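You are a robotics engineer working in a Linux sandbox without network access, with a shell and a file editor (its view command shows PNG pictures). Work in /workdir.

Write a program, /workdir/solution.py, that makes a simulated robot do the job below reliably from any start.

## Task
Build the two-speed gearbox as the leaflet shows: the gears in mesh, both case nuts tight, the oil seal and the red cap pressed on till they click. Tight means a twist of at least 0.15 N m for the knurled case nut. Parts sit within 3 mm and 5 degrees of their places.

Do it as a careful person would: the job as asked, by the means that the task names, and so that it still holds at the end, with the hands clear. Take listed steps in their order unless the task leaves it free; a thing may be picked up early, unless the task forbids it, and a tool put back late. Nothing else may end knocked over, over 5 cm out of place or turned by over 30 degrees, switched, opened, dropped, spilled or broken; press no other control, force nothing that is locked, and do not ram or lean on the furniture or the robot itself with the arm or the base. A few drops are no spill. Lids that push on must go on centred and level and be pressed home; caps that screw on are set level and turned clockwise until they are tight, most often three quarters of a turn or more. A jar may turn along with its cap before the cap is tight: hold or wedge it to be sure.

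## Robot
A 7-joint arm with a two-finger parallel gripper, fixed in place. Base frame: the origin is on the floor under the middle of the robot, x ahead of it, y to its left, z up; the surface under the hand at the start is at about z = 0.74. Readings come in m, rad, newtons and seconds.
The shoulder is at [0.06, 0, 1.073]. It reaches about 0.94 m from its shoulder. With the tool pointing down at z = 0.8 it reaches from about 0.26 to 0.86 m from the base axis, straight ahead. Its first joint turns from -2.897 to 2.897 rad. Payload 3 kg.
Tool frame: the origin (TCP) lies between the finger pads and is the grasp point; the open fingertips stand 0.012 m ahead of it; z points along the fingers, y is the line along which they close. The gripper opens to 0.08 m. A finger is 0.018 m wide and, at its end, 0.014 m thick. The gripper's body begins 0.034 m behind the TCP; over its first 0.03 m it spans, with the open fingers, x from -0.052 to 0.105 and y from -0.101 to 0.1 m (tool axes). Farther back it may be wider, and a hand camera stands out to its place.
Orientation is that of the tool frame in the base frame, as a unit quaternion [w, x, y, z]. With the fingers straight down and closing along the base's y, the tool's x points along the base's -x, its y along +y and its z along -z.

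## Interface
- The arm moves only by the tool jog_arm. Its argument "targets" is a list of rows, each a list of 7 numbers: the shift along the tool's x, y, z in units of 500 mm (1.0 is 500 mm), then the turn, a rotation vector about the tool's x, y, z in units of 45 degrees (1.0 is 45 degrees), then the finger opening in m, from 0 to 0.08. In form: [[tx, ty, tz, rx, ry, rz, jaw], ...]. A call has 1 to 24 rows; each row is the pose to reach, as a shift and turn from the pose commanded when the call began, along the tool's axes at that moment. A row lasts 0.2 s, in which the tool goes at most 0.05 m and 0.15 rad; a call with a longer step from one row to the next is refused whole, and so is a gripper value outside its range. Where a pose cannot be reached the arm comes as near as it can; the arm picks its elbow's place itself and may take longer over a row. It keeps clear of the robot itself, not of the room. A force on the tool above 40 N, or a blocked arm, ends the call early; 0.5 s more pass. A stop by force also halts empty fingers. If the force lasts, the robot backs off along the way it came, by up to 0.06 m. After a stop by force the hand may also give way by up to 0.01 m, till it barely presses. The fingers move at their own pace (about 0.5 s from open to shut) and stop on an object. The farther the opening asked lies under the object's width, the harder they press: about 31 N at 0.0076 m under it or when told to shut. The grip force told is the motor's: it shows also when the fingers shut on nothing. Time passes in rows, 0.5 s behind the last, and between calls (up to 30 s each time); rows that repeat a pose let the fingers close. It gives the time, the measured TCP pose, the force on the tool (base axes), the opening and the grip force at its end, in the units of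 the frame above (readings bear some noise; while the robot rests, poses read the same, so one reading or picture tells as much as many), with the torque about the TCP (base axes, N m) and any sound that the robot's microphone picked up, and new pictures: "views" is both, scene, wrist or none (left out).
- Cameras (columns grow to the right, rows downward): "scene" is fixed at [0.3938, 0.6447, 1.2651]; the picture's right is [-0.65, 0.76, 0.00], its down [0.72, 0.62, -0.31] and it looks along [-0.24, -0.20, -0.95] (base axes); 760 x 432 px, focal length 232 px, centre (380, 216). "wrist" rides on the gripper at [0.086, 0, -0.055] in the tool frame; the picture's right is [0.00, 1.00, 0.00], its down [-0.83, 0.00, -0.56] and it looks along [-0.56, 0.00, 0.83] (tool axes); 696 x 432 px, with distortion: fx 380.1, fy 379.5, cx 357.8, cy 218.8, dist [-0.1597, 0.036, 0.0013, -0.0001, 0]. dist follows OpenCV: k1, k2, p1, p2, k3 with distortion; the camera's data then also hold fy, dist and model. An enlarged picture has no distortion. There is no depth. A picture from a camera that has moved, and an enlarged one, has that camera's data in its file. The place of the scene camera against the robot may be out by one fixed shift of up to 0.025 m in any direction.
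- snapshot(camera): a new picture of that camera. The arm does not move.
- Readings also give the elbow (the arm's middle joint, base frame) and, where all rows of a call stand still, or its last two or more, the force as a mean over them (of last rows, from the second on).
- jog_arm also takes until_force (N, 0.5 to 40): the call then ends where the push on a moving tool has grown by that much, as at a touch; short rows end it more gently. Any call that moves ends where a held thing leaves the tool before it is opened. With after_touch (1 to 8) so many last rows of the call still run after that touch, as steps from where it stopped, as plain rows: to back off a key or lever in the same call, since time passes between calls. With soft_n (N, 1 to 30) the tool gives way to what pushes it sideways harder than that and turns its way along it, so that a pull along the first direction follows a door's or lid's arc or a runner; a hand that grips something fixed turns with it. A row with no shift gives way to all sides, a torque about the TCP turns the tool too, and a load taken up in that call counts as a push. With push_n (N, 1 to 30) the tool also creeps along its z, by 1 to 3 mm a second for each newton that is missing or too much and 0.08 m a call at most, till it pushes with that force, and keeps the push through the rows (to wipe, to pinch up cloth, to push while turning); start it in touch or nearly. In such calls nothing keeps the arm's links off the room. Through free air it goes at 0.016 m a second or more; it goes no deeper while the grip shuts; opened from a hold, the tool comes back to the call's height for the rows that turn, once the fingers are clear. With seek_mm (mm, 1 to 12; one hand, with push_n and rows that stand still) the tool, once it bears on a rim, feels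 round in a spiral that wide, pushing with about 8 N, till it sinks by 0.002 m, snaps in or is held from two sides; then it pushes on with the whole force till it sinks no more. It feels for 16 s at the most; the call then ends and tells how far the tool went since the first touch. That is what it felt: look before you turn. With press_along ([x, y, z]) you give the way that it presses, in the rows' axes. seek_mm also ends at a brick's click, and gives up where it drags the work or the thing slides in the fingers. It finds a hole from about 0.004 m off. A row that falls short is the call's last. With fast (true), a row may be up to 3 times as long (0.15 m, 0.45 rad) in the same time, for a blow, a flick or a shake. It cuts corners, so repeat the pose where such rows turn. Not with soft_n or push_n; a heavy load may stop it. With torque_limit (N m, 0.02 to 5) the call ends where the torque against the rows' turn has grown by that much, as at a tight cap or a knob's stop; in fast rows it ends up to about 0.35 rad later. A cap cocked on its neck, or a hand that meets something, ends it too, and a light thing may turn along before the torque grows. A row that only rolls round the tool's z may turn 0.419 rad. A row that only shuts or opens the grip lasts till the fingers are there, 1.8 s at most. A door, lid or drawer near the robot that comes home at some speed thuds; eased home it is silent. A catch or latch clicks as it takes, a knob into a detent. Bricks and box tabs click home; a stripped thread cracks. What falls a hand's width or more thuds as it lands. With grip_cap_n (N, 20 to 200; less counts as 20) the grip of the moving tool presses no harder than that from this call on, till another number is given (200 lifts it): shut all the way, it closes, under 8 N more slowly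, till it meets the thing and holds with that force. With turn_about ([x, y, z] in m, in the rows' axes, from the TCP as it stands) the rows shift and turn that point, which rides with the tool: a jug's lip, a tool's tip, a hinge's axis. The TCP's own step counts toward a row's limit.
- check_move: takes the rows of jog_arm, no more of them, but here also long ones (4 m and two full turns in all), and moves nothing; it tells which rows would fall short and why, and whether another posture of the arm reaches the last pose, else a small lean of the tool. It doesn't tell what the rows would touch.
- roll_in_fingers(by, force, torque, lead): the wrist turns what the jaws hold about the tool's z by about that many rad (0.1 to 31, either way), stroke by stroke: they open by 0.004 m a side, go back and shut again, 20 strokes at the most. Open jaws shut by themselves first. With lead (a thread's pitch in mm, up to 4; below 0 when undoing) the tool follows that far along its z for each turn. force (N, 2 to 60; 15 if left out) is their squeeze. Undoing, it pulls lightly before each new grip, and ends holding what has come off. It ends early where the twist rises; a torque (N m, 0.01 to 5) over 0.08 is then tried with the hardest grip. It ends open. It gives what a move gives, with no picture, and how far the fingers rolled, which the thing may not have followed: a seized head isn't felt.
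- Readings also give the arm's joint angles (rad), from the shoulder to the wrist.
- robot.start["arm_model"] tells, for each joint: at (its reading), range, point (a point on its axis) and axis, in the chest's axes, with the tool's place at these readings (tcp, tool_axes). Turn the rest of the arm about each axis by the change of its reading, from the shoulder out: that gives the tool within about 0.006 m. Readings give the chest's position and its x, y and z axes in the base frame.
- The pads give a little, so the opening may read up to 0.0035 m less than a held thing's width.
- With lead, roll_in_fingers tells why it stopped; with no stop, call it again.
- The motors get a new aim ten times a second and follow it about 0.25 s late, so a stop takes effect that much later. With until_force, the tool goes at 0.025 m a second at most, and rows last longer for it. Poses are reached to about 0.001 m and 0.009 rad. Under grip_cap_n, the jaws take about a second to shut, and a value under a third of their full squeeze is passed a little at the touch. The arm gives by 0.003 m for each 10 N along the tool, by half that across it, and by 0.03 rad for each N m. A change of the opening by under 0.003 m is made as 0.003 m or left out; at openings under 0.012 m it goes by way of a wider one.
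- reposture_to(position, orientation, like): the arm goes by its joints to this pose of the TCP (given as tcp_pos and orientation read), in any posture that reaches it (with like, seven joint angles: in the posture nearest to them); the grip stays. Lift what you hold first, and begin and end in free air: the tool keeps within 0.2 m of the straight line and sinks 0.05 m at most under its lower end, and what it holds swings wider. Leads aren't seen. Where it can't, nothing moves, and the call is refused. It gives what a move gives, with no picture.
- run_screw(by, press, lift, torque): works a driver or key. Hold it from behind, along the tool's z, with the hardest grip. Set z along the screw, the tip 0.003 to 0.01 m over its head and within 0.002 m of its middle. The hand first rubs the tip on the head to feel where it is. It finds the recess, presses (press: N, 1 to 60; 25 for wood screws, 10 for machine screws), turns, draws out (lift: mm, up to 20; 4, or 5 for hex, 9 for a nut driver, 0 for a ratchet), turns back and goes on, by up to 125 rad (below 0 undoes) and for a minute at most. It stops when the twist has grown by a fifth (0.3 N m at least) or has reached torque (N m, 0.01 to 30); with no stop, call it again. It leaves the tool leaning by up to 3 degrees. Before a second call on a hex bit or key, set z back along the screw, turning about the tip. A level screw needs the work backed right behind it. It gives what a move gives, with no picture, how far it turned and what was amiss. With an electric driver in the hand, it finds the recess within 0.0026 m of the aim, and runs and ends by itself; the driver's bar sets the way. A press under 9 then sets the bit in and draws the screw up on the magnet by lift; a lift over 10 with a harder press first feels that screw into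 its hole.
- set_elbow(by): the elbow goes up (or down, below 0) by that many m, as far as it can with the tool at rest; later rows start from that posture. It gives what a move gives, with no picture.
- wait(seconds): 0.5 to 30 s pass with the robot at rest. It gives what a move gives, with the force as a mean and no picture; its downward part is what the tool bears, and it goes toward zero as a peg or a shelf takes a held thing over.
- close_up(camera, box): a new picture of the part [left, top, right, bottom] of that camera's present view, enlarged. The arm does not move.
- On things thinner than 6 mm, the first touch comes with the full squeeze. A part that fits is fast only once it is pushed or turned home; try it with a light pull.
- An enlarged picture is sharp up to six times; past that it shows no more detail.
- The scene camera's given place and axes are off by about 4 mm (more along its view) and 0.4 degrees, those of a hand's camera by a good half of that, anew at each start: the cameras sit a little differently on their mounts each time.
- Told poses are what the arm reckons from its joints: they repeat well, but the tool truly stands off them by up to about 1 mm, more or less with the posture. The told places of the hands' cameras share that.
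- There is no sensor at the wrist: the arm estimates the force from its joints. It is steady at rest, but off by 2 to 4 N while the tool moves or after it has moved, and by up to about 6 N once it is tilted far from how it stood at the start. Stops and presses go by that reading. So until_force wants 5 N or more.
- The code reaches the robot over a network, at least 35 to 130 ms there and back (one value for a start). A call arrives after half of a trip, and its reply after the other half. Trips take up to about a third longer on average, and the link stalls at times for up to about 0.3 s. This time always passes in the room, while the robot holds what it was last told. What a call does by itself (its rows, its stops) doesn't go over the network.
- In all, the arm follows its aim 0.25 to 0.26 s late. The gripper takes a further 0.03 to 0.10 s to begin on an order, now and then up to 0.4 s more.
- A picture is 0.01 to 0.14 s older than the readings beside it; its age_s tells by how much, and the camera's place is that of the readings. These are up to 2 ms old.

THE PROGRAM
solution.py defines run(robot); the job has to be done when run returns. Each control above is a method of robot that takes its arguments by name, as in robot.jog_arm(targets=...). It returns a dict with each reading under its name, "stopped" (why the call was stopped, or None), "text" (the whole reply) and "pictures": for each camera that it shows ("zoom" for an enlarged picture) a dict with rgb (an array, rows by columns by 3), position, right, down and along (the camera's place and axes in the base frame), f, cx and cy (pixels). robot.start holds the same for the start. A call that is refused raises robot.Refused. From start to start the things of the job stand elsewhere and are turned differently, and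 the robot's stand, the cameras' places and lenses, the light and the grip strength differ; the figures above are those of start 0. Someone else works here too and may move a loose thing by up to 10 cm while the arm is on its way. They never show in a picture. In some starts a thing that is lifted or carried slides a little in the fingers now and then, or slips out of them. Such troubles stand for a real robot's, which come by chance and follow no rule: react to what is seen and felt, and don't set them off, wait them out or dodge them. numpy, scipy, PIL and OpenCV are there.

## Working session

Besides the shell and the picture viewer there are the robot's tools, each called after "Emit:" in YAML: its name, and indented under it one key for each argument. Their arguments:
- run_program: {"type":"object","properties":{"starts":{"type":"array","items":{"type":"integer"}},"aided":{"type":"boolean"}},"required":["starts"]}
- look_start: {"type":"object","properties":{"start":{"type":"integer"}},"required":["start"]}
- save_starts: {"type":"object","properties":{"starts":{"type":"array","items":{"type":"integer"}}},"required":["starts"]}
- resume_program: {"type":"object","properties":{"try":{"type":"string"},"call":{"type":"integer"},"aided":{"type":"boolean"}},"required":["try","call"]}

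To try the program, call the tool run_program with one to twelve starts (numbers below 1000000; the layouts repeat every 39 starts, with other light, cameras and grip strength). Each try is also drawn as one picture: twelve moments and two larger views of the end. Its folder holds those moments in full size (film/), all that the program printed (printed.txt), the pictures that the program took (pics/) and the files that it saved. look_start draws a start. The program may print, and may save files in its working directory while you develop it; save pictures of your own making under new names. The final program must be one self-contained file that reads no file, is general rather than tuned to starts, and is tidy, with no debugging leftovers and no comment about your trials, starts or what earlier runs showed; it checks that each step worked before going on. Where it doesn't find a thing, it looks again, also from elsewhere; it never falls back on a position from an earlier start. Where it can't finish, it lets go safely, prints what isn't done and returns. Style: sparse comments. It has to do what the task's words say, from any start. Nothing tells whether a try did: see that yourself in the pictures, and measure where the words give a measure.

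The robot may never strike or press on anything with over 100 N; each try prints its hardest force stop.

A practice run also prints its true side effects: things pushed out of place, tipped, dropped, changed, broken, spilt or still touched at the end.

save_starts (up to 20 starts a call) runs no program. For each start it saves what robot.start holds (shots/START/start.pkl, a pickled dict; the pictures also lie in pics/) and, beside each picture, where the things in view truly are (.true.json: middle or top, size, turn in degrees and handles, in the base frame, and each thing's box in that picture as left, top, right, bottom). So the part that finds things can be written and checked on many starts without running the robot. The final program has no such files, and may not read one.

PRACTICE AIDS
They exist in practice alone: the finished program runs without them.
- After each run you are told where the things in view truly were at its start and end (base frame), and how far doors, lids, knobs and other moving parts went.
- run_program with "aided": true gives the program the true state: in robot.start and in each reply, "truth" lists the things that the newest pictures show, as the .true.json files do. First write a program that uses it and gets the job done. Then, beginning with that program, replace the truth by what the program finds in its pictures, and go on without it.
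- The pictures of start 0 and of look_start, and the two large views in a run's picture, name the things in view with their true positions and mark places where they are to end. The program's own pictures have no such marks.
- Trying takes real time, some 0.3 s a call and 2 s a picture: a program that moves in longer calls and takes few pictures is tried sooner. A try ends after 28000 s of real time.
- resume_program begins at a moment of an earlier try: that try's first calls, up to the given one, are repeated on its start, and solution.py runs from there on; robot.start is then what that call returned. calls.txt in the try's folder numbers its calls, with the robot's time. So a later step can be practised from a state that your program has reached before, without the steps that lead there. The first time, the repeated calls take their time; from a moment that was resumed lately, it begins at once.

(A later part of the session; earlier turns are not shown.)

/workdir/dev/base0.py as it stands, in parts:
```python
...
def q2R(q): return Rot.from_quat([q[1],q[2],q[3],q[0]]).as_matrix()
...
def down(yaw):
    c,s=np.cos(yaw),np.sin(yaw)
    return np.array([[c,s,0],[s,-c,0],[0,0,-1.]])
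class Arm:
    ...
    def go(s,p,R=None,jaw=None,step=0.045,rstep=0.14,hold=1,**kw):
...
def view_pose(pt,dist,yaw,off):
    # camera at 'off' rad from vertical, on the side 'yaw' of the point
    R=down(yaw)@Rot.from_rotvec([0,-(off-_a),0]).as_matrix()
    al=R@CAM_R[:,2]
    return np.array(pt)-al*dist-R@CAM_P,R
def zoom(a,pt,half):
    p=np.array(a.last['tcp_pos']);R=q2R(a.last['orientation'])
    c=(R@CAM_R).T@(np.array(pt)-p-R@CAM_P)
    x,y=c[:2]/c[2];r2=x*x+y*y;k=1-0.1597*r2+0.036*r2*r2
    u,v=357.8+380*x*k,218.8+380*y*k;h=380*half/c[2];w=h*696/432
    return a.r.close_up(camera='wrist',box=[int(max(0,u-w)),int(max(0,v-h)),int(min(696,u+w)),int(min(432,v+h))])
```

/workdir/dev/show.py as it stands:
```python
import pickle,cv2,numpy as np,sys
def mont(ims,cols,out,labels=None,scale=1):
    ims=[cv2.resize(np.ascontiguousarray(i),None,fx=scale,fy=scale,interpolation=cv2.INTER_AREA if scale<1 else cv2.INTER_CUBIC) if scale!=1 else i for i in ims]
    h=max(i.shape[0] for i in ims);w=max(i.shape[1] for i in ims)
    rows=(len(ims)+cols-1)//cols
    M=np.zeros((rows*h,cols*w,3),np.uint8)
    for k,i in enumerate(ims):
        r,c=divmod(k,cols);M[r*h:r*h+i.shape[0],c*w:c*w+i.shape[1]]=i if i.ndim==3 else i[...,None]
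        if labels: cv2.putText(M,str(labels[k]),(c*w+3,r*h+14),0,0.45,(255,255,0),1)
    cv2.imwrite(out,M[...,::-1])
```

View /workdir/v/m1.png

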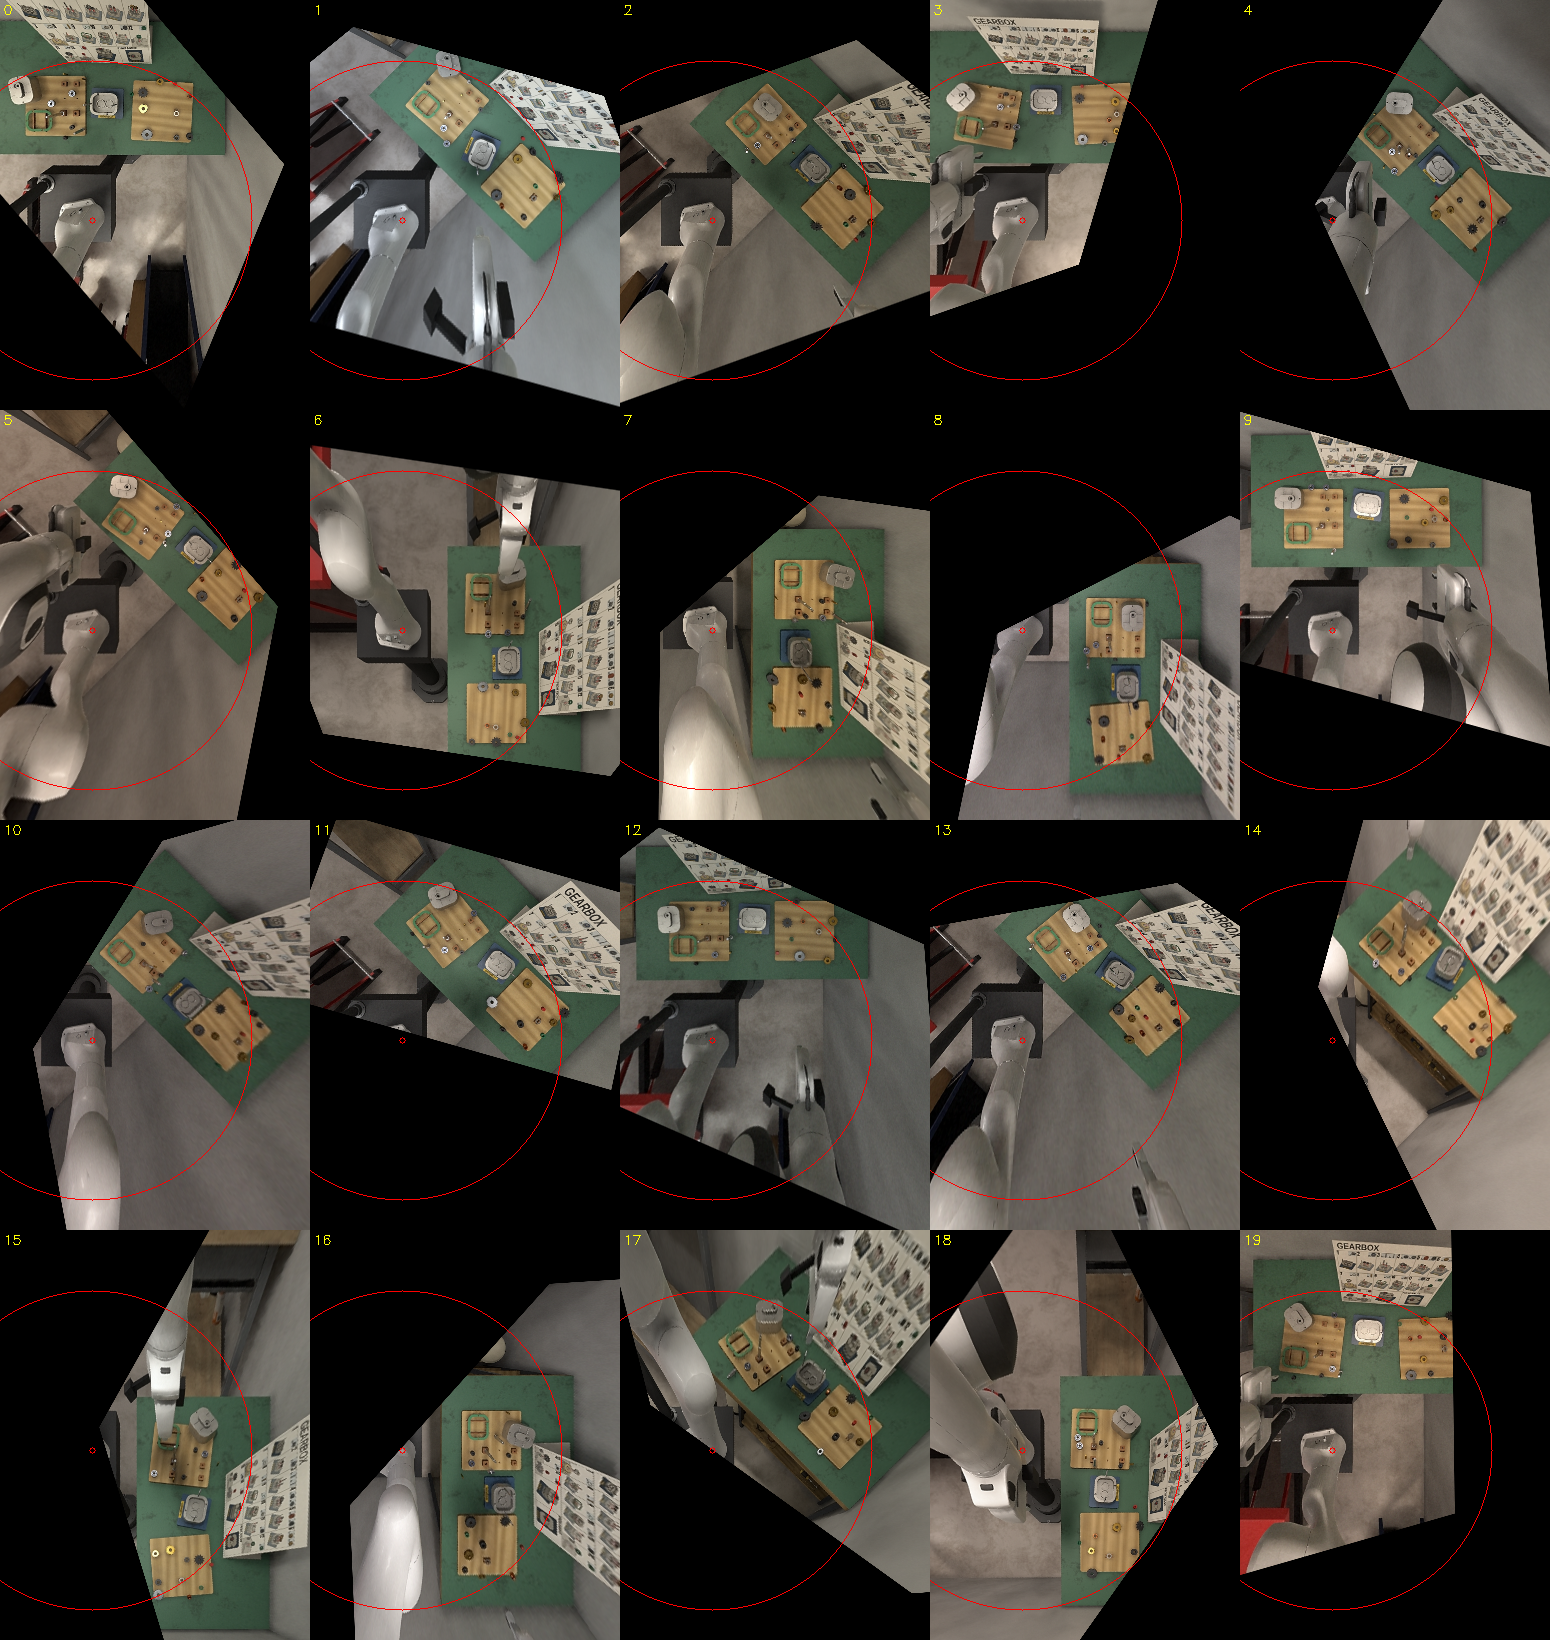

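View /workdir/v/m2.png

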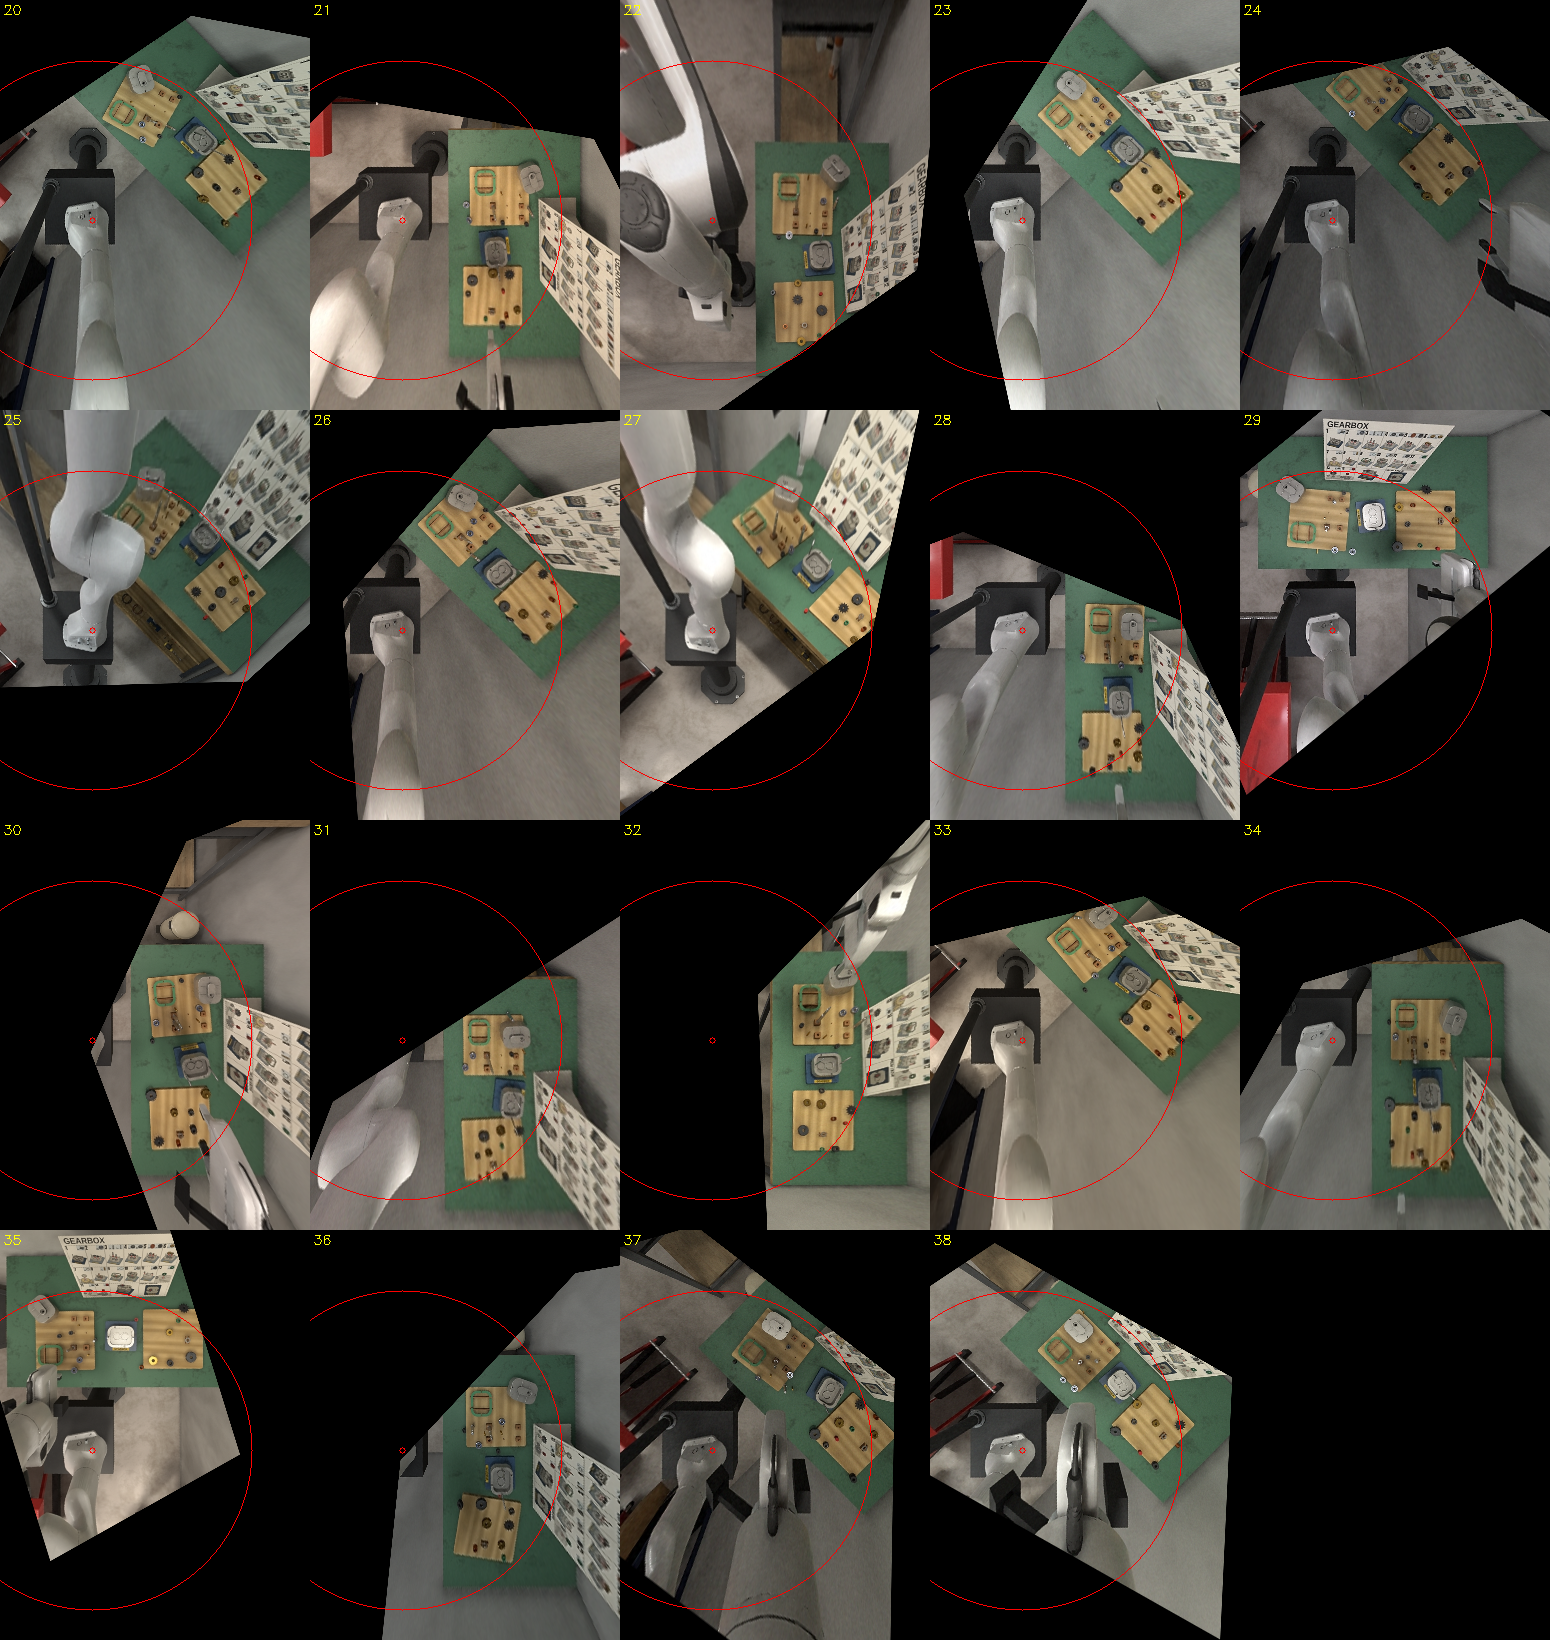

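```bash
cd /workdir; mkdir -p src
cat > src/a_geom.py <<'E'
"""Builds the two-speed gearbox. Lengths are in millimetres; poses are 4x4 matrices in the base frame."""
import itertools

import cv2
import numpy as np
from scipy.spatial.transform import Rotation

PI = np.pi
UP = np.array([0.0, 0.0, 1.0])


# ---------------------------------------------------------------- geometry

def unit(v):
    v = np.asarray(v, float)
    return v / (np.linalg.norm(v, axis=-1, keepdims=True) + 1e-12)


def norm(v):
    return float(np.linalg.norm(v))


def wrap(angle, period=2 * PI):
    return (angle + period / 2) % period - period / 2


def rot(vector):
    return Rotation.from_rotvec(np.array(vector, float)).as_matrix()


def rotvec(matrix):
    return Rotation.from_matrix(matrix[:3, :3]).as_rotvec()


def pose(position=(0, 0, 0), rotation=None):
    T = np.eye(4)
    T[:3, 3] = position
    if rotation is not None:
        T[:3, :3] = rotation[:3, :3]
    return T


def spin(angle):
    return pose(rotation=rot([0, 0, angle]))


def inv(T):
    return pose(-T[:3, :3].T @ T[:3, 3], T[:3, :3].T)


def apply(T, points):
    return np.asarray(points, float) @ T[:3, :3].T + T[:3, 3]


def shifted(T, by):
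    return pose(T[:3, 3] + by, T)


def heading(v):
    return float(np.arctan2(v[1], v[0]))


def direction(angle):
    return np.array([np.cos(angle), np.sin(angle), 0.0])


def between(a, b):
    """The least rotation that takes direction a to direction b."""
    axis = np.cross(unit(a), unit(b))
    return rot(unit(axis) * np.arctan2(norm(axis), unit(a) @ unit(b)))


def angle_between(a, b):
    return float(np.arccos(np.clip(unit(a) @ unit(b), -1, 1)))


def tilt(T):
    return angle_between(T[:3, 2], UP)


def levelled(T):
    return pose(T[:3, 3], between(T[:3, 2], UP) @ T[:3, :3])


E
cat > src/b_shape.py <<'E'
# ---------------------------------------------------------------- shapes

class Round:
    """A section whose outline keeps a distance (its size) from a rectangle: a circle, a slot or a rounded box."""

    def __init__(self, half_x=0.0, half_y=0.0):
        self.half = np.array([half_x, half_y])

    def size_at(self, xy):
        return np.linalg.norm(np.maximum(np.abs(xy) - self.half, 0), axis=-1)

    def outline(self, size):
        quarter = np.linspace(0, PI / 2, 10)
        signs = ((1, 1), (-1, 1), (-1, -1), (1, -1))
        return np.vstack([self.half * s + size * np.c_[np.cos(quarter + k * PI / 2), np.sin(quarter + k * PI / 2)]
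                          for k, s in enumerate(signs)])

    def uprights(self, size, eye):
        found = []
        for side in (1, -1):
            centre = np.zeros(2)
            for _ in range(2):
                ray = eye - centre
                normal = direction(heading(ray) + side * np.arccos(min(1.0, size / max(norm(ray), 1e-6))))[:2]
                centre = np.sign(normal) * self.half
            found.append(centre + size * normal)
        return found if self.size_at(eye) > size else []


class Hexagon:
    """Corners on the x axis; the size is half the width across the flats."""
    NORMALS = np.array([direction(PI / 6 + k * PI / 3)[:2] for k in range(3)])

    def size_at(self, xy):
        return np.abs(xy @ self.NORMALS.T).max(-1)

    def outline(self, size):
        return np.array([direction(k * PI / 3)[:2] * size / np.cos(PI / 6) for k in range(6)])

    def uprights(self, size, eye):
        return self.outline(size)


class Teeth:
    """A tooth on the x axis; flank lists (depth under the tip, half width); the size is the tip's radius."""

    def __init__(self, count, tip, flank):
        self.count = count
        depth, width = np.array(flank, float).T
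        self.depth, self.angle = depth, np.arcsin(width / (tip - depth))

    def size_at(self, xy):
        off = np.abs(wrap(np.arctan2(xy[..., 1], xy[..., 0]), 2 * PI / self.count))
        return np.linalg.norm(xy, axis=-1) + np.interp(off, self.angle, self.depth)

    def outline(self, size):
        angles = (np.r_[-self.angle[::-1], self.angle] + np.arange(self.count)[:, None] * 2 * PI / self.count).ravel()
        radii = np.tile(size - np.r_[self.depth[::-1], self.depth], self.count)
        return np.c_[radii * np.cos(angles), radii * np.sin(angles)]

    def uprights(self, size, eye):
        return []


CIRCLE, HEXAGON = Round(), Hexagon()


class Piece:
    """A section swept along z; profile lists (z, size). A hole takes material away."""

    def __init__(self, section, profile, at=(0, 0), hole=False, drawn=None):
        self.section, self.at, self.hole = section, np.array(at, float), hole
        self.z, self.size = np.array(profile, float).T
        self.drawn = range(len(self.z)) if drawn is None else drawn

    def contains(self, points, margin):
        z = points[..., 2]
        near = (z > self.z[0] + margin) & (z < self.z[-1] - margin)
        size = np.minimum(np.interp(z[near] - margin, self.z, self.size), np.interp(z[near] + margin, self.z, self.size))
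        near[near] = self.section.size_at(points[near][:, :2] - self.at) < size - margin
        return near


class Shape:
    """A rigid thing made of pieces; it tells which of its edges a camera sees."""

    def __init__(self, pieces, spacing):
        self.pieces, self.spacing = pieces, spacing
        rings = [self.sample(np.c_[o, np.full(len(o), p.z[k])]) for p in pieces for k in p.drawn
                 for o in [p.section.outline(p.size[k]) + p.at]]
        points, tangents = (np.vstack(x) for x in zip(*rings))
        on_surface = ~self.solid(points, 0.15) & self.solid(points, -0.15)
        self.points, self.tangents = points[on_surface], tangents[on_surface]
        self.span = norm(self.points.max(0) - self.points.min(0))

    def sample(self, loop):
        steps = np.roll(loop, -1, 0) - loop
        ends = np.cumsum(np.linalg.norm(steps, axis=1))
        count = max(12, int(ends[-1] / self.spacing))
        along = (np.arange(count) + 0.5) * ends[-1] / count
        k = np.searchsorted(ends, along)
        tangents = unit(steps[k])
        return loop[k] + steps[k] - tangents * (ends[k] - along)[:, None], tangents

    def solid(self, points, margin=0.0):
        inside = np.zeros(points.shape[:-1], bool)
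        for p in self.pieces:
            if p.hole:
                inside &= ~p.contains(points, -margin)
            else:
                inside |= p.contains(points, margin)
        return inside

    def hides(self, points, eye, reach=None):
        steps = np.cumsum(np.linspace(0.5, (reach or self.span) / 14, 28))
        return self.solid(points[:, None] + unit(eye - points)[:, None] * steps[:, None], 0.12).any(1)

    def edges(self, eye, every=1):
        """Visible edge points and their tangents; eye is in the shape's frame."""
        points, tangents = [self.points], [self.tangents]
        for p in self.pieces:
            for k in np.flatnonzero((np.diff(p.z) > 2.5) & (np.abs(np.diff(p.size)) < 0.01)):
                z = np.arange(p.z[k] + 0.8, p.z[k + 1] - 0.5, self.spacing)
                for xy in [] if p.hole else p.section.uprights(p.size[k], eye[:2] - p.at):
                    points.append(np.c_[np.tile(xy + p.at, (len(z), 1)), z])
                    tangents.append(np.tile(UP, (len(z), 1)))
        points, tangents = np.vstack(points)[::every], np.vstack(tangents)[::every]
        seen = ~self.hides(points, eye) & (np.abs(np.sum(unit(eye - points) * tangents, 1)) < 0.97)
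        return points[seen], tangents[seen]


E
cat > dev/vis0.py <<'E'
class View:
    fix = np.eye(4)
    def __init__(self, picture):
        self.rgb = picture["rgb"]
        self.f, self.centre = float(picture["f"]), np.array([picture["cx"], picture["cy"]], float)
        axes = np.c_[picture["right"], picture["down"], picture["along"]]
        self.told = pose(1000 * np.asarray(picture["position"]), Rotation.from_matrix(axes).as_matrix())
        self.tensors = {}
    @property
    def T(self): return self.told @ View.fix
    def project(self, points):
        p = apply(inv(self.T), points)
        return p[..., :2] / np.maximum(p[..., 2:], 1.0) * self.f + self.centre - 0.5
    def tensor(self, blur):
        if blur not in self.tensors:
            im = cv2.GaussianBlur(np.log(self.rgb.astype(np.float32) + 20), (0, 0), blur)
            gx, gy = (cv2.Sobel(im, -1, *d) * (blur / 8) for d in ((1, 0), (0, 1)))
            self.tensors[blur] = np.dstack([(gx * gx).sum(2), (gx * gy).sum(2), (gy * gy).sum(2)])
        return self.tensors[blur]
    def match(self, P, Tn, reach):
        uv = self.project(P); t = unit(self.project(P + 0.1 * Tn) - uv); n = np.c_[-t[:, 1], t[:, 0]]
        blur = 0.8 if reach < 6 else 1.4 if reach < 14 else 2.5
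        step = blur * 0.6; s = np.arange(-int(reach / step) - 1, int(reach / step) + 2) * step
        at = (uv[:, None] + n[:, None] * s[:, None]).astype(np.float32)
        J = cv2.remap(self.tensor(blur), at[..., 0], at[..., 1], cv2.INTER_LINEAR)
        across = J[..., 0] * n[:, :1] ** 2 + 2 * J[..., 1] * n[:, :1] * n[:, 1:] + J[..., 2] * n[:, 1:] ** 2
        along = J[..., 0] + J[..., 2] - across
        e = np.sqrt(np.maximum(across - 2 * along, 0))
        a, b, c = e[:, :-2], e[:, 1:-1], e[:, 2:]
        strength = b * b / (b * b + 0.03 ** 2) * ((b >= a) & (b > c))
        k = np.argmax(strength * np.exp(-2 * (s[1:-1] / reach) ** 2), 1); i = np.arange(len(k))
        off = s[1:-1][k] + step * np.clip(0.5 * (a - c)[i, k] / np.minimum((a - 2 * b + c)[i, k], -1e-9), -.5, .5)
        return uv, n, off, strength[i, k]
def draw(v, items, scale=2):
    im = cv2.resize(v.rgb, None, fx=scale, fy=scale, interpolation=cv2.INTER_CUBIC)
    for sh, T in items:
        P, Tn = sh.edges(apply(inv(T), v.T[:3, 3]))
        for u in (v.project(apply(T, P)) + .5) * scale - .5:
            cv2.circle(im, (int(round(u[0])), int(round(u[1]))), 1, (255, 0, 255), -1)
    return im
def rectify(v, T, z, half, res):
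    g = np.arange(-half, half, res); X, Y = np.meshgrid(g, -g)
    uv = v.project(apply(T, np.dstack([X, Y, np.full_like(X, z)]))).astype(np.float32)
    return cv2.remap(v.rgb, uv[..., 0], uv[..., 1], cv2.INTER_CUBIC)
E
cat > dev/fitcase.py <<'E'
import sys,pickle;sys.path.insert(0,'dev')
for f in('src/a_geom.py','src/b_shape.py','dev/vis0.py'):exec(open(f).read())
from show import mont
np.set_printoptions(precision=2,suppress=True,linewidth=160)
L=pickle.load(open('dev/survey0.pkl','rb'))
V=[View(l['pic']) for l in L]
for l,v in list(zip(L,V))[::4]:
    q=l['r']['orientation'];Tt=pose(np.array(l['r']['tcp_pos'])*1000,Rotation.from_quat([*q[1:],q[0]]).as_matrix())
    M=inv(Tt)@v.told;print(M[:3,3],M[:3,2]*1000)
def tri(obs):
    A=np.zeros((3,3));b=np.zeros(3)
    for i,u in obs:
        v=V[i];d=unit(v.T[:3,:3]@np.r_[(np.array(u)-v.centre)/v.f,1]);M=np.eye(3)-np.outer(d,d);A+=M;b+=M@v.T[:3,3]
    return np.linalg.solve(A,b)
C=pose([149,580,740],rot([0,0,np.radians(-2)]))
for n,o in dict(h1=[(0,(468,184)),(1,(472,203)),(3,(313,107)),(4,(307,160)),(6,(239,267))],h2=[(0,(238,290)),(1,(245,286)),(3,(420,337)),(4,(411,299)),(6,(472,179))],
  s1=[(0,(360,46)),(1,(362,177)),(3,(173,218)),(6,(346,440))],seat=[(0,(355,178)),(1,(355,184)),(3,(307,220)),(4,(307,216)),(6,(351,259))],lab=[(0,(515,137)),(1,(531,114)),(3,(266,60)),(4,(242,41)),(6,(199,267))]).items(): print(n,apply(inv(C),tri(o)))
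E
python3 dev/fitcase.py
```

```text
[ 85.52  -0.08 -55.42] [-563.16   -0.49  826.35]
[ 85.4    0.82 -55.17] [-562.79   -1.67  826.6 ]
[ 86.03   0.37 -55.09] [-562.88    0.03  826.54]
[ 85.18   0.79 -55.17] [-563.34    0.29  826.22]
[ 85.79   0.6  -55.22] [-563.75   -1.42  825.94]
[ 85.86   0.72 -55.16] [-562.92   -0.2   826.51]
[ 85.79   1.29 -54.76] [-562.01   -0.77  827.13]
[ 85.91   0.62 -54.78] [-562.79    0.93  826.6 ]
[ 86.37   1.01 -54.17] [-562.49   -0.29  826.8 ]
[ 85.96   0.54 -54.86] [-562.1    -0.29  827.07]
[ 86.06   0.31 -55.15] [-562.15    1.99  827.03]
h1 [ 15.98 -45.69  47.41]
h2 [-30.29  45.01  47.79]
s1 [ 55.56   0.4  100.63]
seat [17.29 -0.01 37.17]
lab [ 40.16 -71.46  16.93]
```

```bash
cd /workdir; cat > dev/shapefit.py <<'E'
import sys,pickle;sys.path.insert(0,'dev')
for f in('src/a_geom.py','src/b_shape.py','dev/vis0.py'):exec(open(f).read())
from show import mont
np.set_printoptions(precision=2,suppress=True,linewidth=160)
def step(T,d): return pose(T[:3,3]+d[:3],rot(d[3:]/100)@T[:3,:3])
def shapefit(make,par,T,views,free,reaches=(16,10,6,4,3,2.5,2.5),posew=(0,0,0,0,0,0),fixw=None,perview=None):
    par=dict(par);nv=len(views)
    for reach in reaches:
        sh=make(par);rows=[];rhs=[];W=[];vid=[]
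        pert=[make({**par,k:par[k]+0.05}) for k in free]
        for iv,v in enumerate(views):
            eye=apply(inv(T),v.T[:3,3]);P0,T0=sh.edges(eye);P=apply(T,P0);Tn=T0@T[:3,:3].T
            uv,n,off,w=v.match(P,Tn,reach)
            J=[((v.project(apply(step(T,e*.01),P0))-uv)*n).sum(1)/.01 for e in np.eye(6)]
            f0=View.fix.copy()
            for e in np.eye(6):
                View.fix=step(f0,e*.01);J.append(((v.project(P)-uv)*n).sum(1)/.01)
            View.fix=f0
            from scipy.spatial import cKDTree
            for s2 in pert:
                Q,TQ=s2.edges(eye);d,k=cKDTree(np.c_[Q*1,np.abs(TQ)*3]).query(np.c_[P0,np.abs(T0)*3],k=6)
                D=Q[k]-P0[:,None];D-=TQ[k]*(D*TQ[k]).sum(2,keepdims=True);b=np.linalg.norm(D,axis=2).argmin(1);D=D[np.arange(len(b)),b]
                D[np.linalg.norm(D,axis=1)>0.12]=0
                J.append(((v.project(apply(T,P0+D))-uv)*n).sum(1)/.05)
            for jv in range(nv):
                for a in range(3): J.append(J[a]*(jv==iv))
            rows.append(np.array(J).T);rhs.append(off);W.append(w);vid.append(np.full(len(w),iv))
        A=np.vstack(rows);b=np.concatenate(rhs);W=np.concatenate(W);x=np.zeros(A.shape[1])
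        reg=np.r_[np.array(posew)+1e-3,[1e9]*6 if fixw is None else fixw,[3.]*len(free),[perview or 1e9]*(3*nv)]
        for _ in range(6):
            w=W/(1+((b-A@x)/(reach/4))**2)
            x=np.linalg.solve(A.T@(A*w[:,None])+np.diag(reg),A.T@(w*b))
        T=step(T,x[:6]);View.fix=step(View.fix,x[6:12])
        for k,d in zip(free,x[12:]):par[k]+=d
        pv=x[12+len(free):].reshape(-1,3)
        for v,d in zip(views,pv): v.told=shifted(v.told,-d);v.moved=getattr(v,'moved',0)-d
    r=b-A@x
    print('rms',np.sqrt((w*r*r).sum()/w.sum()),'inl',((np.abs(r)<1)*W).mean(),'pos',T[:3,3],'rot',np.degrees(rotvec(T)))
    print({k:round(float(par[k]),2) for k in par})
    return par,T
E
cat > dev/fitcase.py <<'E'
exec(open('dev/shapefit.py').read())
L=pickle.load(open('dev/survey0.pkl','rb'))
def make(p):
    g=type('o',(),p)
    return Shape([Piece(Round(g.px-g.pr,g.py-g.pr),[(0,g.pr),(g.pz-g.pc,g.pr),(g.pz,g.pr-g.pc)]),
     Piece(Round(g.ox-g.orr,g.oy-g.orr),[(g.bz,g.orr),(g.rz,g.orr)]),
     Piece(Round(g.ix-g.ir,g.iy-g.ir),[(g.fz,g.ir),(g.rz,g.ir)],hole=True),
     *[Piece(CIRCLE,[(g.fz,g.so),(g.sz,g.so)],at=(s*g.sx,0)) for s in(1,-1)],
     *[Piece(CIRCLE,[(g.kz,g.si),(g.sz-g.sc,g.si),(g.sz,g.si+g.sc)],at=(s*g.sx,0),hole=True) for s in(1,-1)],
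     Piece(CIRCLE,[(g.rz-12,g.hr),(g.rz,g.hr)],at=(g.h1x,g.h1y),hole=True),Piece(CIRCLE,[(g.rz-12,g.hr),(g.rz,g.hr)],at=(g.h2x,g.h2y),hole=True),
     *[Piece(CIRCLE,[(g.rz,g.tr),(g.tz-1,g.tr),(g.tz,g.tr-1)],at=(s*g.tx,0)) for s in(1,-1)],
     Piece(Round(g.lx,g.lh),[(g.pz,.01),(g.pz+.2,.01)],at=(0,g.ly),drawn=[1])],2.0)
par=dict(px=80,py=75,pr=8,pz=11,pc=1,ox=64,oy=52,orr=28,bz=22,rz=42,ix=52,iy=40,ir=17,fz=28,so=19.5,sz=32,sx=19.5,kz=28,si=16.3,sc=.6,hr=4.5,h1x=16,h1y=-45.5,h2x=-30,h2y=45.5,tr=3,tz=95,tx=57,lx=40,lh=7,ly=-65)
C=pose([149,580,740],rot([0,0,np.radians(-2)]))
V=[View(l['pic']) for l in L[:10]]
View.fix=pose([0,1.5,4])
par,C=shapefit(make,par,C,V,[],reaches=(30,20,16,10,6),posew=(0,0,1e9,1e9,1e9,0),fixw=[1]*6)
par,C=shapefit(make,par,C,V,[k for k in par if k not in('tz',)],reaches=(16,10,10,6,4,3,2.5,2.5),posew=(0,0,1e9,1e9,1e9,0),fixw=[1]*6)
print(View.fix[:3,3],np.degrees(rotvec(View.fix)))
mont([draw(V[i],[(make(par),C)])[:,200:-200] for i in(3,4,6,8)],2,'v/m1.png',scale=0.8)
pickle.dump((par,C,View.fix),open('dev/case0.pkl','wb'))
E
time python3 dev/fitcase.py
```

```text
rms 1.3027588990215766 inl 0.36205857775240885 pos [148.23 579.7  740.  ] rot [ 0.    0.   -1.79]
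{'px': 80.0, 'py': 75.0, 'pr': 8.0, 'pz': 11.0, 'pc': 1.0, 'ox': 64.0, 'oy': 52.0, 'orr': 28.0, 'bz': 22.0, 'rz': 42.0, 'ix': 52.0, 'iy': 40.0, 'ir': 17.0, 'fz': 28.0, 'so': 19.5, 'sz': 32.0, 'sx': 19.5, 'kz': 28.0, 'si': 16.3, 'sc': 0.6, 'hr': 4.5, 'h1x': 16.0, 'h1y': -45.5, 'h2x': -30.0, 'h2y': 45.5, 'tr': 3.0, 'tz': 95.0, 'tx': 57.0, 'lx': 40.0, 'lh': 7.0, 'ly': -65.0}
rms 0.4600442111165474 inl 0.7287636833535609 pos [148.06 579.71 740.  ] rot [ 0.    0.   -1.66]
{'px': 78.73, 'py': 73.08, 'pr': 3.71, 'pz': 12.56, 'pc': -0.23, 'ox': 63.69, 'oy': 51.78, 'orr': 31.89, 'bz': 26.98, 'rz': 43.86, 'ix': 51.82, 'iy': 39.92, 'ir': 20.86, 'fz': 29.96, 'so': 20.05, 'sz': 34.28, 'sx': 19.51, 'kz': 28.82, 'si': 17.35, 'sc': -0.49, 'hr': 4.31, 'h1x': 17.8, 'h1y': -46.01, 'h2x': -28.02, 'h2y': 45.63, 'tr': 2.9, 'tz': 95.0, 'tx': 57.73, 'lx': 41.86, 'lh': 6.53, 'ly': -65.69}
[-1.31 -2.25  2.34] [ 0.09 -0.02 -0.  ]
real	0m29.230s
user	0m30.574s
sys	0m0.291s
```

View /workdir/v/m1.png

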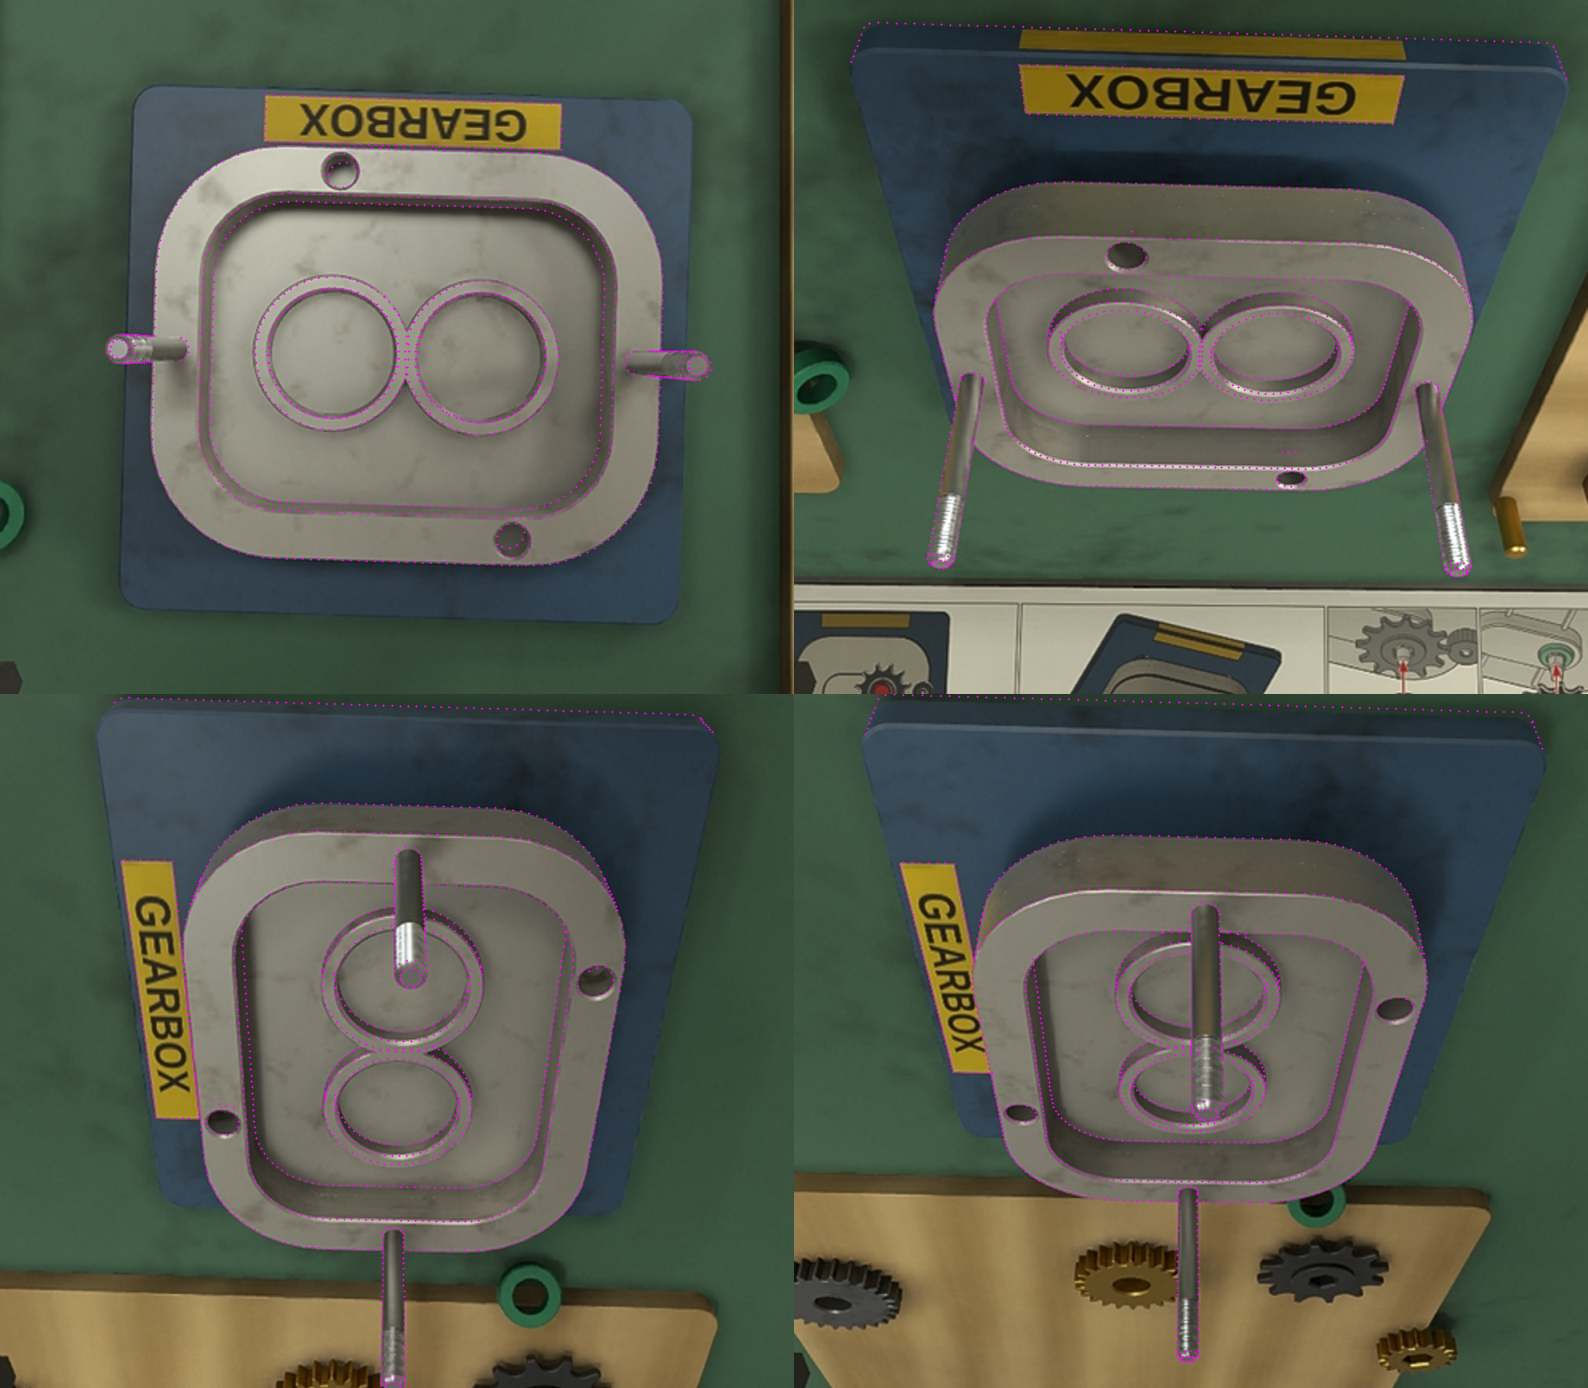

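```bash
cd /workdir; cat dev/base0.py > solution.py; cat >> solution.py <<'E'
def run(robot):
    np.set_printoptions(precision=2,suppress=True,linewidth=160)
    a=Arm(robot)
    log=[]
    def rep(tag,r):
        print(tag,'t',r['time_s'],'err',(np.array(r['tcp_pos'])-a.p)*1000,Rot.from_matrix(q2R(r['orientation'])@a.R.T).as_rotvec()*1000,'z',r['tcp_pos'][2],'F',r['ft_force'],r['wrist_torque'],r['stopped'])
    def shot(name,pt,half,dist,yaw,off,side=(0,0,0)):
        p,R=view_pose(np.array(pt)+side,dist,yaw,off)
        r=a.go(p,R,hold=2)
        z=zoom(a,pt,half)
        log.append(dict(name=name,pic=z['pictures']['zoom'],cmd=(p,R),r={k:v for k,v in r.items() if k!='pictures'}))
    # hand pictures
    for yaw in (np.pi,np.pi*1.25,np.pi*1.5,np.pi*1.75,2*np.pi):
        a.go([0.2,0.5,1.0],down(yaw),hold=2)
        z=robot.close_up(camera='scene',box=[200,0,620,240]); log.append(dict(name='hand',pic=z['pictures']['zoom'],r={k:v for k,v in a.last.items() if k!='pictures'}))
    a.go([0.2,0.5,1.0],down(-np.pi/2))
    for j in (0.08,0.03,0.0):
        a.go(a.p,jaw=j,hold=4)
        z=robot.close_up(camera='wrist',box=[230,270,490,432] if j<0.05 else [100,290,330,432]); log.append(dict(name='fing',pic=z['pictures']['zoom'],r={k:v for k,v in a.last.items() if k!='pictures'}))
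    rep('start',a.go([0.15,0.42,0.80],hold=2))
    for d in [(.2,0,0)]*5+[(-.2,0,0)]*5+[(0,.2,0)]*4+[(0,-.2,0)]*4+[(0,0,-10)]*2+[(0,0,10)]*2:
        rep(str(d),a.go(a.p+np.array(d)/1000,hold=0))
    rep('wait',robot.wait(seconds=1))
    for i in range(3): rep('wait',robot.wait(seconds=0.5))
    rep('near',a.go([0.15,0.42,0.762],hold=2))
    r=a.go([0.15,0.42,0.742],step=0.002,until_force=5);print(r['text'])
    rep('wait',robot.wait(seconds=0.5))
    rep('hold',a.go(a.p,hold=2))
    for i in range(5): rep('push',a.go(a.p-[0,0,0.001],hold=2))
    rep('up',a.go(a.p+[0,0,0.02],hold=2))
    a.go([0.15,0.5,0.95],jaw=0.08)
    c=[0.149,0.58,0.785]
    for yaw,off,dist,side in ((-1.57,0.0,.2,(0,0,0)),(-1.57,0.0,.35,(0.1,0,0)),(-1.57,0.3,.3,(-0.1,0.03,0)),(-1.57,1.1,.25,(0,0,0)),(-.6,0.7,.2,(0,0,0)),(-2.5,0.7,.2,(0,0,0)),(-2.5,0.6,.35,(0,0.08,0)),(-3.6,0.6,.2,(0,0,0))):
        shot('case',c,0.075,dist,yaw,off,side)
    p,R=view_pose(c,0.2,-1.57,0.6);a.go(p,R)
    for yaw,off in((-1.57,0.2),(-1.57,0.9)):
      for pt,h in (([0.169,0.58,0.773],0.022),([0.167,0.534,0.784],0.012),([0.207,0.578,0.828],0.014)):
        shot('detail',pt,h,0.18,yaw,off)
    pickle.dump(log,open('survey.pkl','wb'))
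E
```

```text
(no output)
```

Emit:
run_program:
  starts: [0]

```text
start 0: the program ran to its end; ended at 93 s after 84 calls; force stops 0; side effects: none; picture: runs/008_start0/film.png
truly, at the start (base frame, m): gearbox case middle [0.149, 0.58, 0.787], turned -2.0 degrees; ball bearing middle [-0.022, 0.628, 0.754], turned 104.0 degrees; ball bearing middle [-0.124, 0.578, 0.754], turned -18.0 degrees; long main shaft middle [-0.067, 0.53, 0.791], turned 0.0 degrees; short lay shaft middle [0.029, 0.45, 0.777], turned -53.0 degrees; large gear middle [0.348, 0.425, 0.753], turned 56.0 degrees; small pinion middle [0.494, 0.41, 0.753], turned -97.0 degrees; black selector ring middle [0.559, 0.418, 0.755], turned 88.0 degrees; bronze spacer middle [0.559, 0.616, 0.755], turned -35.0 degrees; large brass gear middle [0.329, 0.554, 0.753], turned -17.0 degrees; small brass gear middle [0.411, 0.688, 0.753], turned 107.0 degrees; thrust washer middle [0.492, 0.531, 0.758], turned -2.0 degrees; brass dowel middle [0.035, 0.699, 0.76], turned -111.0 degrees; green case gasket middle [-0.184, 0.493, 0.758], turned 0.0 degrees; gearbox cover middle [-0.238, 0.644, 0.773], turned -77.0 degrees; chain sprocket middle [0.327, 0.634, 0.753], turned -2.0 degrees
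truly, at the end (base frame, m): gearbox case middle [0.149, 0.58, 0.787], turned -2.0 degrees; ball bearing middle [-0.022, 0.628, 0.754], turned 104.0 degrees; ball bearing middle [-0.124, 0.578, 0.754], turned -18.0 degrees; long main shaft middle [-0.067, 0.53, 0.791], turned 0.0 degrees; large gear middle [0.348, 0.425, 0.753], turned 56.0 degrees; small pinion middle [0.494, 0.41, 0.753], turned -97.0 degrees; black selector ring middle [0.559, 0.418, 0.755], turned 88.0 degrees; bronze spacer middle [0.559, 0.616, 0.755], turned -35.0 degrees; large brass gear middle [0.329, 0.554, 0.753], turned -17.0 degrees; small brass gear middle [0.411, 0.688, 0.753], turned 107.0 degrees; thrust washer middle [0.492, 0.531, 0.758], turned -2.0 degrees; brass dowel middle [0.035, 0.699, 0.76], turned -111.0 degrees; brass dowel middle [-0.06, 0.724, 0.751], turned -90.0 degrees; green case gasket middle [-0.184, 0.493, 0.758], turned 0.0 degrees; gearbox cover middle [-0.238, 0.644, 0.773], turned -77.0 degrees; chain sprocket middle [0.327, 0.634, 0.753], turned -2.0 degrees
-0.29, -0.13, -0.05] None
near t 45.3 err [-0.2 -0.4  0.3] [ 0.   -2.83 -2.83] z 0.7623 F [-1.8, 1.6, 0.6] [-0.26, -0.3, -0.08] None
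time_s: 47.6
tcp_pos: [0.1499, 0.4197, 0.7522]
orientation: [-0.001, -0.706, 0.708, -0.001]
ft_force: [-0.7, 2.2, 1.9]
wrist_torque: [-0.3, -0.05, -0.08]
grip_width: 0.0
gripper_force: 24.7
joint angles: [1.335, 0.422, 0.014, 2.576, -0.049, 0.145, -0.173]
elbow: [0.107, 0.199, 1.327]
joints allow a turn about the tool's z of: [2.967, -4.363]
chest position: [-0.0001, 0.0, 1.0731]
chest axes: [[1.0, 0.0, 0.0], [0.0, 1.0, 0.0], [0.0, 0.0, 1.0]]
stopped in row 8: the force on the tool changed by as much as was asked; the commanded pose now lies on the row's line, as far along as the tool got
wait t 48.7 err [0. 0. 0.] [ 2.82 -2.83  0.  ] z 0.7522 F [-0.7, 2.1, 1.9] [-0.31, -0.07, -0.09] None
hold t 49.9 err [0. 0. 0.] [ 2.82 -2.83  0.  ] z 0.7522 F [-0.7, 2.3, 1.8] [-0.31, -0.04, -0.08] None
push t 51.1 err [0. 0. 1.] [ 2.83 -0.    0.  ] z 0.7522 F [-0.7, 1.4, 4.7] [-0.33, -0.04, -0.08] None
push t 52.2 err [0. 0. 2.] [ 2.83 -0.    0.  ] z 0.7522 F [-0.8, 0.6, 7.4] [-0.34, -0.01, -0.07] None
push t 53.4 err [0. 0. 3.] [ 2.83 -0.    0.  ] z 0.7522 F [-1.0, -0.3, 10.1] [-0.36, -0.01, -0.05] None
OFF time_s: 54.6
tcp_pos: [0.1499, 0.4197, 0.7522]
orientation: [0.0, -0.706, 0.708, 0.0]
ft_force: [-1.0, -1.2, 12.8]
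mean force: [-1.09, -1.17, 12.83]
wrist_torque: [-0.37, -0.01, -0.06]
grip_width: 0.0
gripper_force: 24.4
joint angles: [1.333, 0.422, 0.016, 2.574, -0.049, 0.145, -0.173]
elbow: [0.107, 0.199, 1.327]
joints allow a turn about the tool's z of: [2.967, -4.363]
chest position: [-0.0002, -0.0002, 1.0731]
chest axes: [[1.0, 0.0, 0.0001], [0.0, 1.0, 0.0002], [-0.0001, -0.0002, 1.0]]
push t 54.6 err [0. 0. 0.] [0. 0. 0.] z 0.7522 F [-1.0, -1.2, 12.8] [-0.37, -0.01, -0.06] None
push t 55.8 err [0. 0. 1.] [0. 0. 0.] z 0.7522 F [-1.3, -2.0, 15.5] [-0.4, -0.03, -0.09] None
OFF time_s: 57.0
tcp_pos: [0.1498, 0.4196, 0.7669]
orientation: [0.0, 0.707, -0.707, 0.001]
ft_force: [-0.7, 0.6, 0.0]
mean force: [-0.88, 0.56, 0.43]
wrist_torque: [-0.05, -0.31, -0.08]
grip_width: 0.0
gripper_force: 24.2
joint angles: [1.33, 0.374, 0.021, 2.59, -0.049, 0.178, -0.173]
elbow: [0.104, 0.187, 1.3369]
joints allow a turn about the tool's z of: [2.967, -4.189]
chest position: [-0.0001, 0.0, 1.0731]
chest axes: [[1.0, 0.0, 0.0], [0.0, 1.0, 0.0], [0.0, 0.0, 1.0]]
up t 57.0 err [0. 0. 0.] [0. 0. 0.] z 0.7669 F [-0.7, 0.6, 0.0] [-0.05, -0.31, -0.08] None
```

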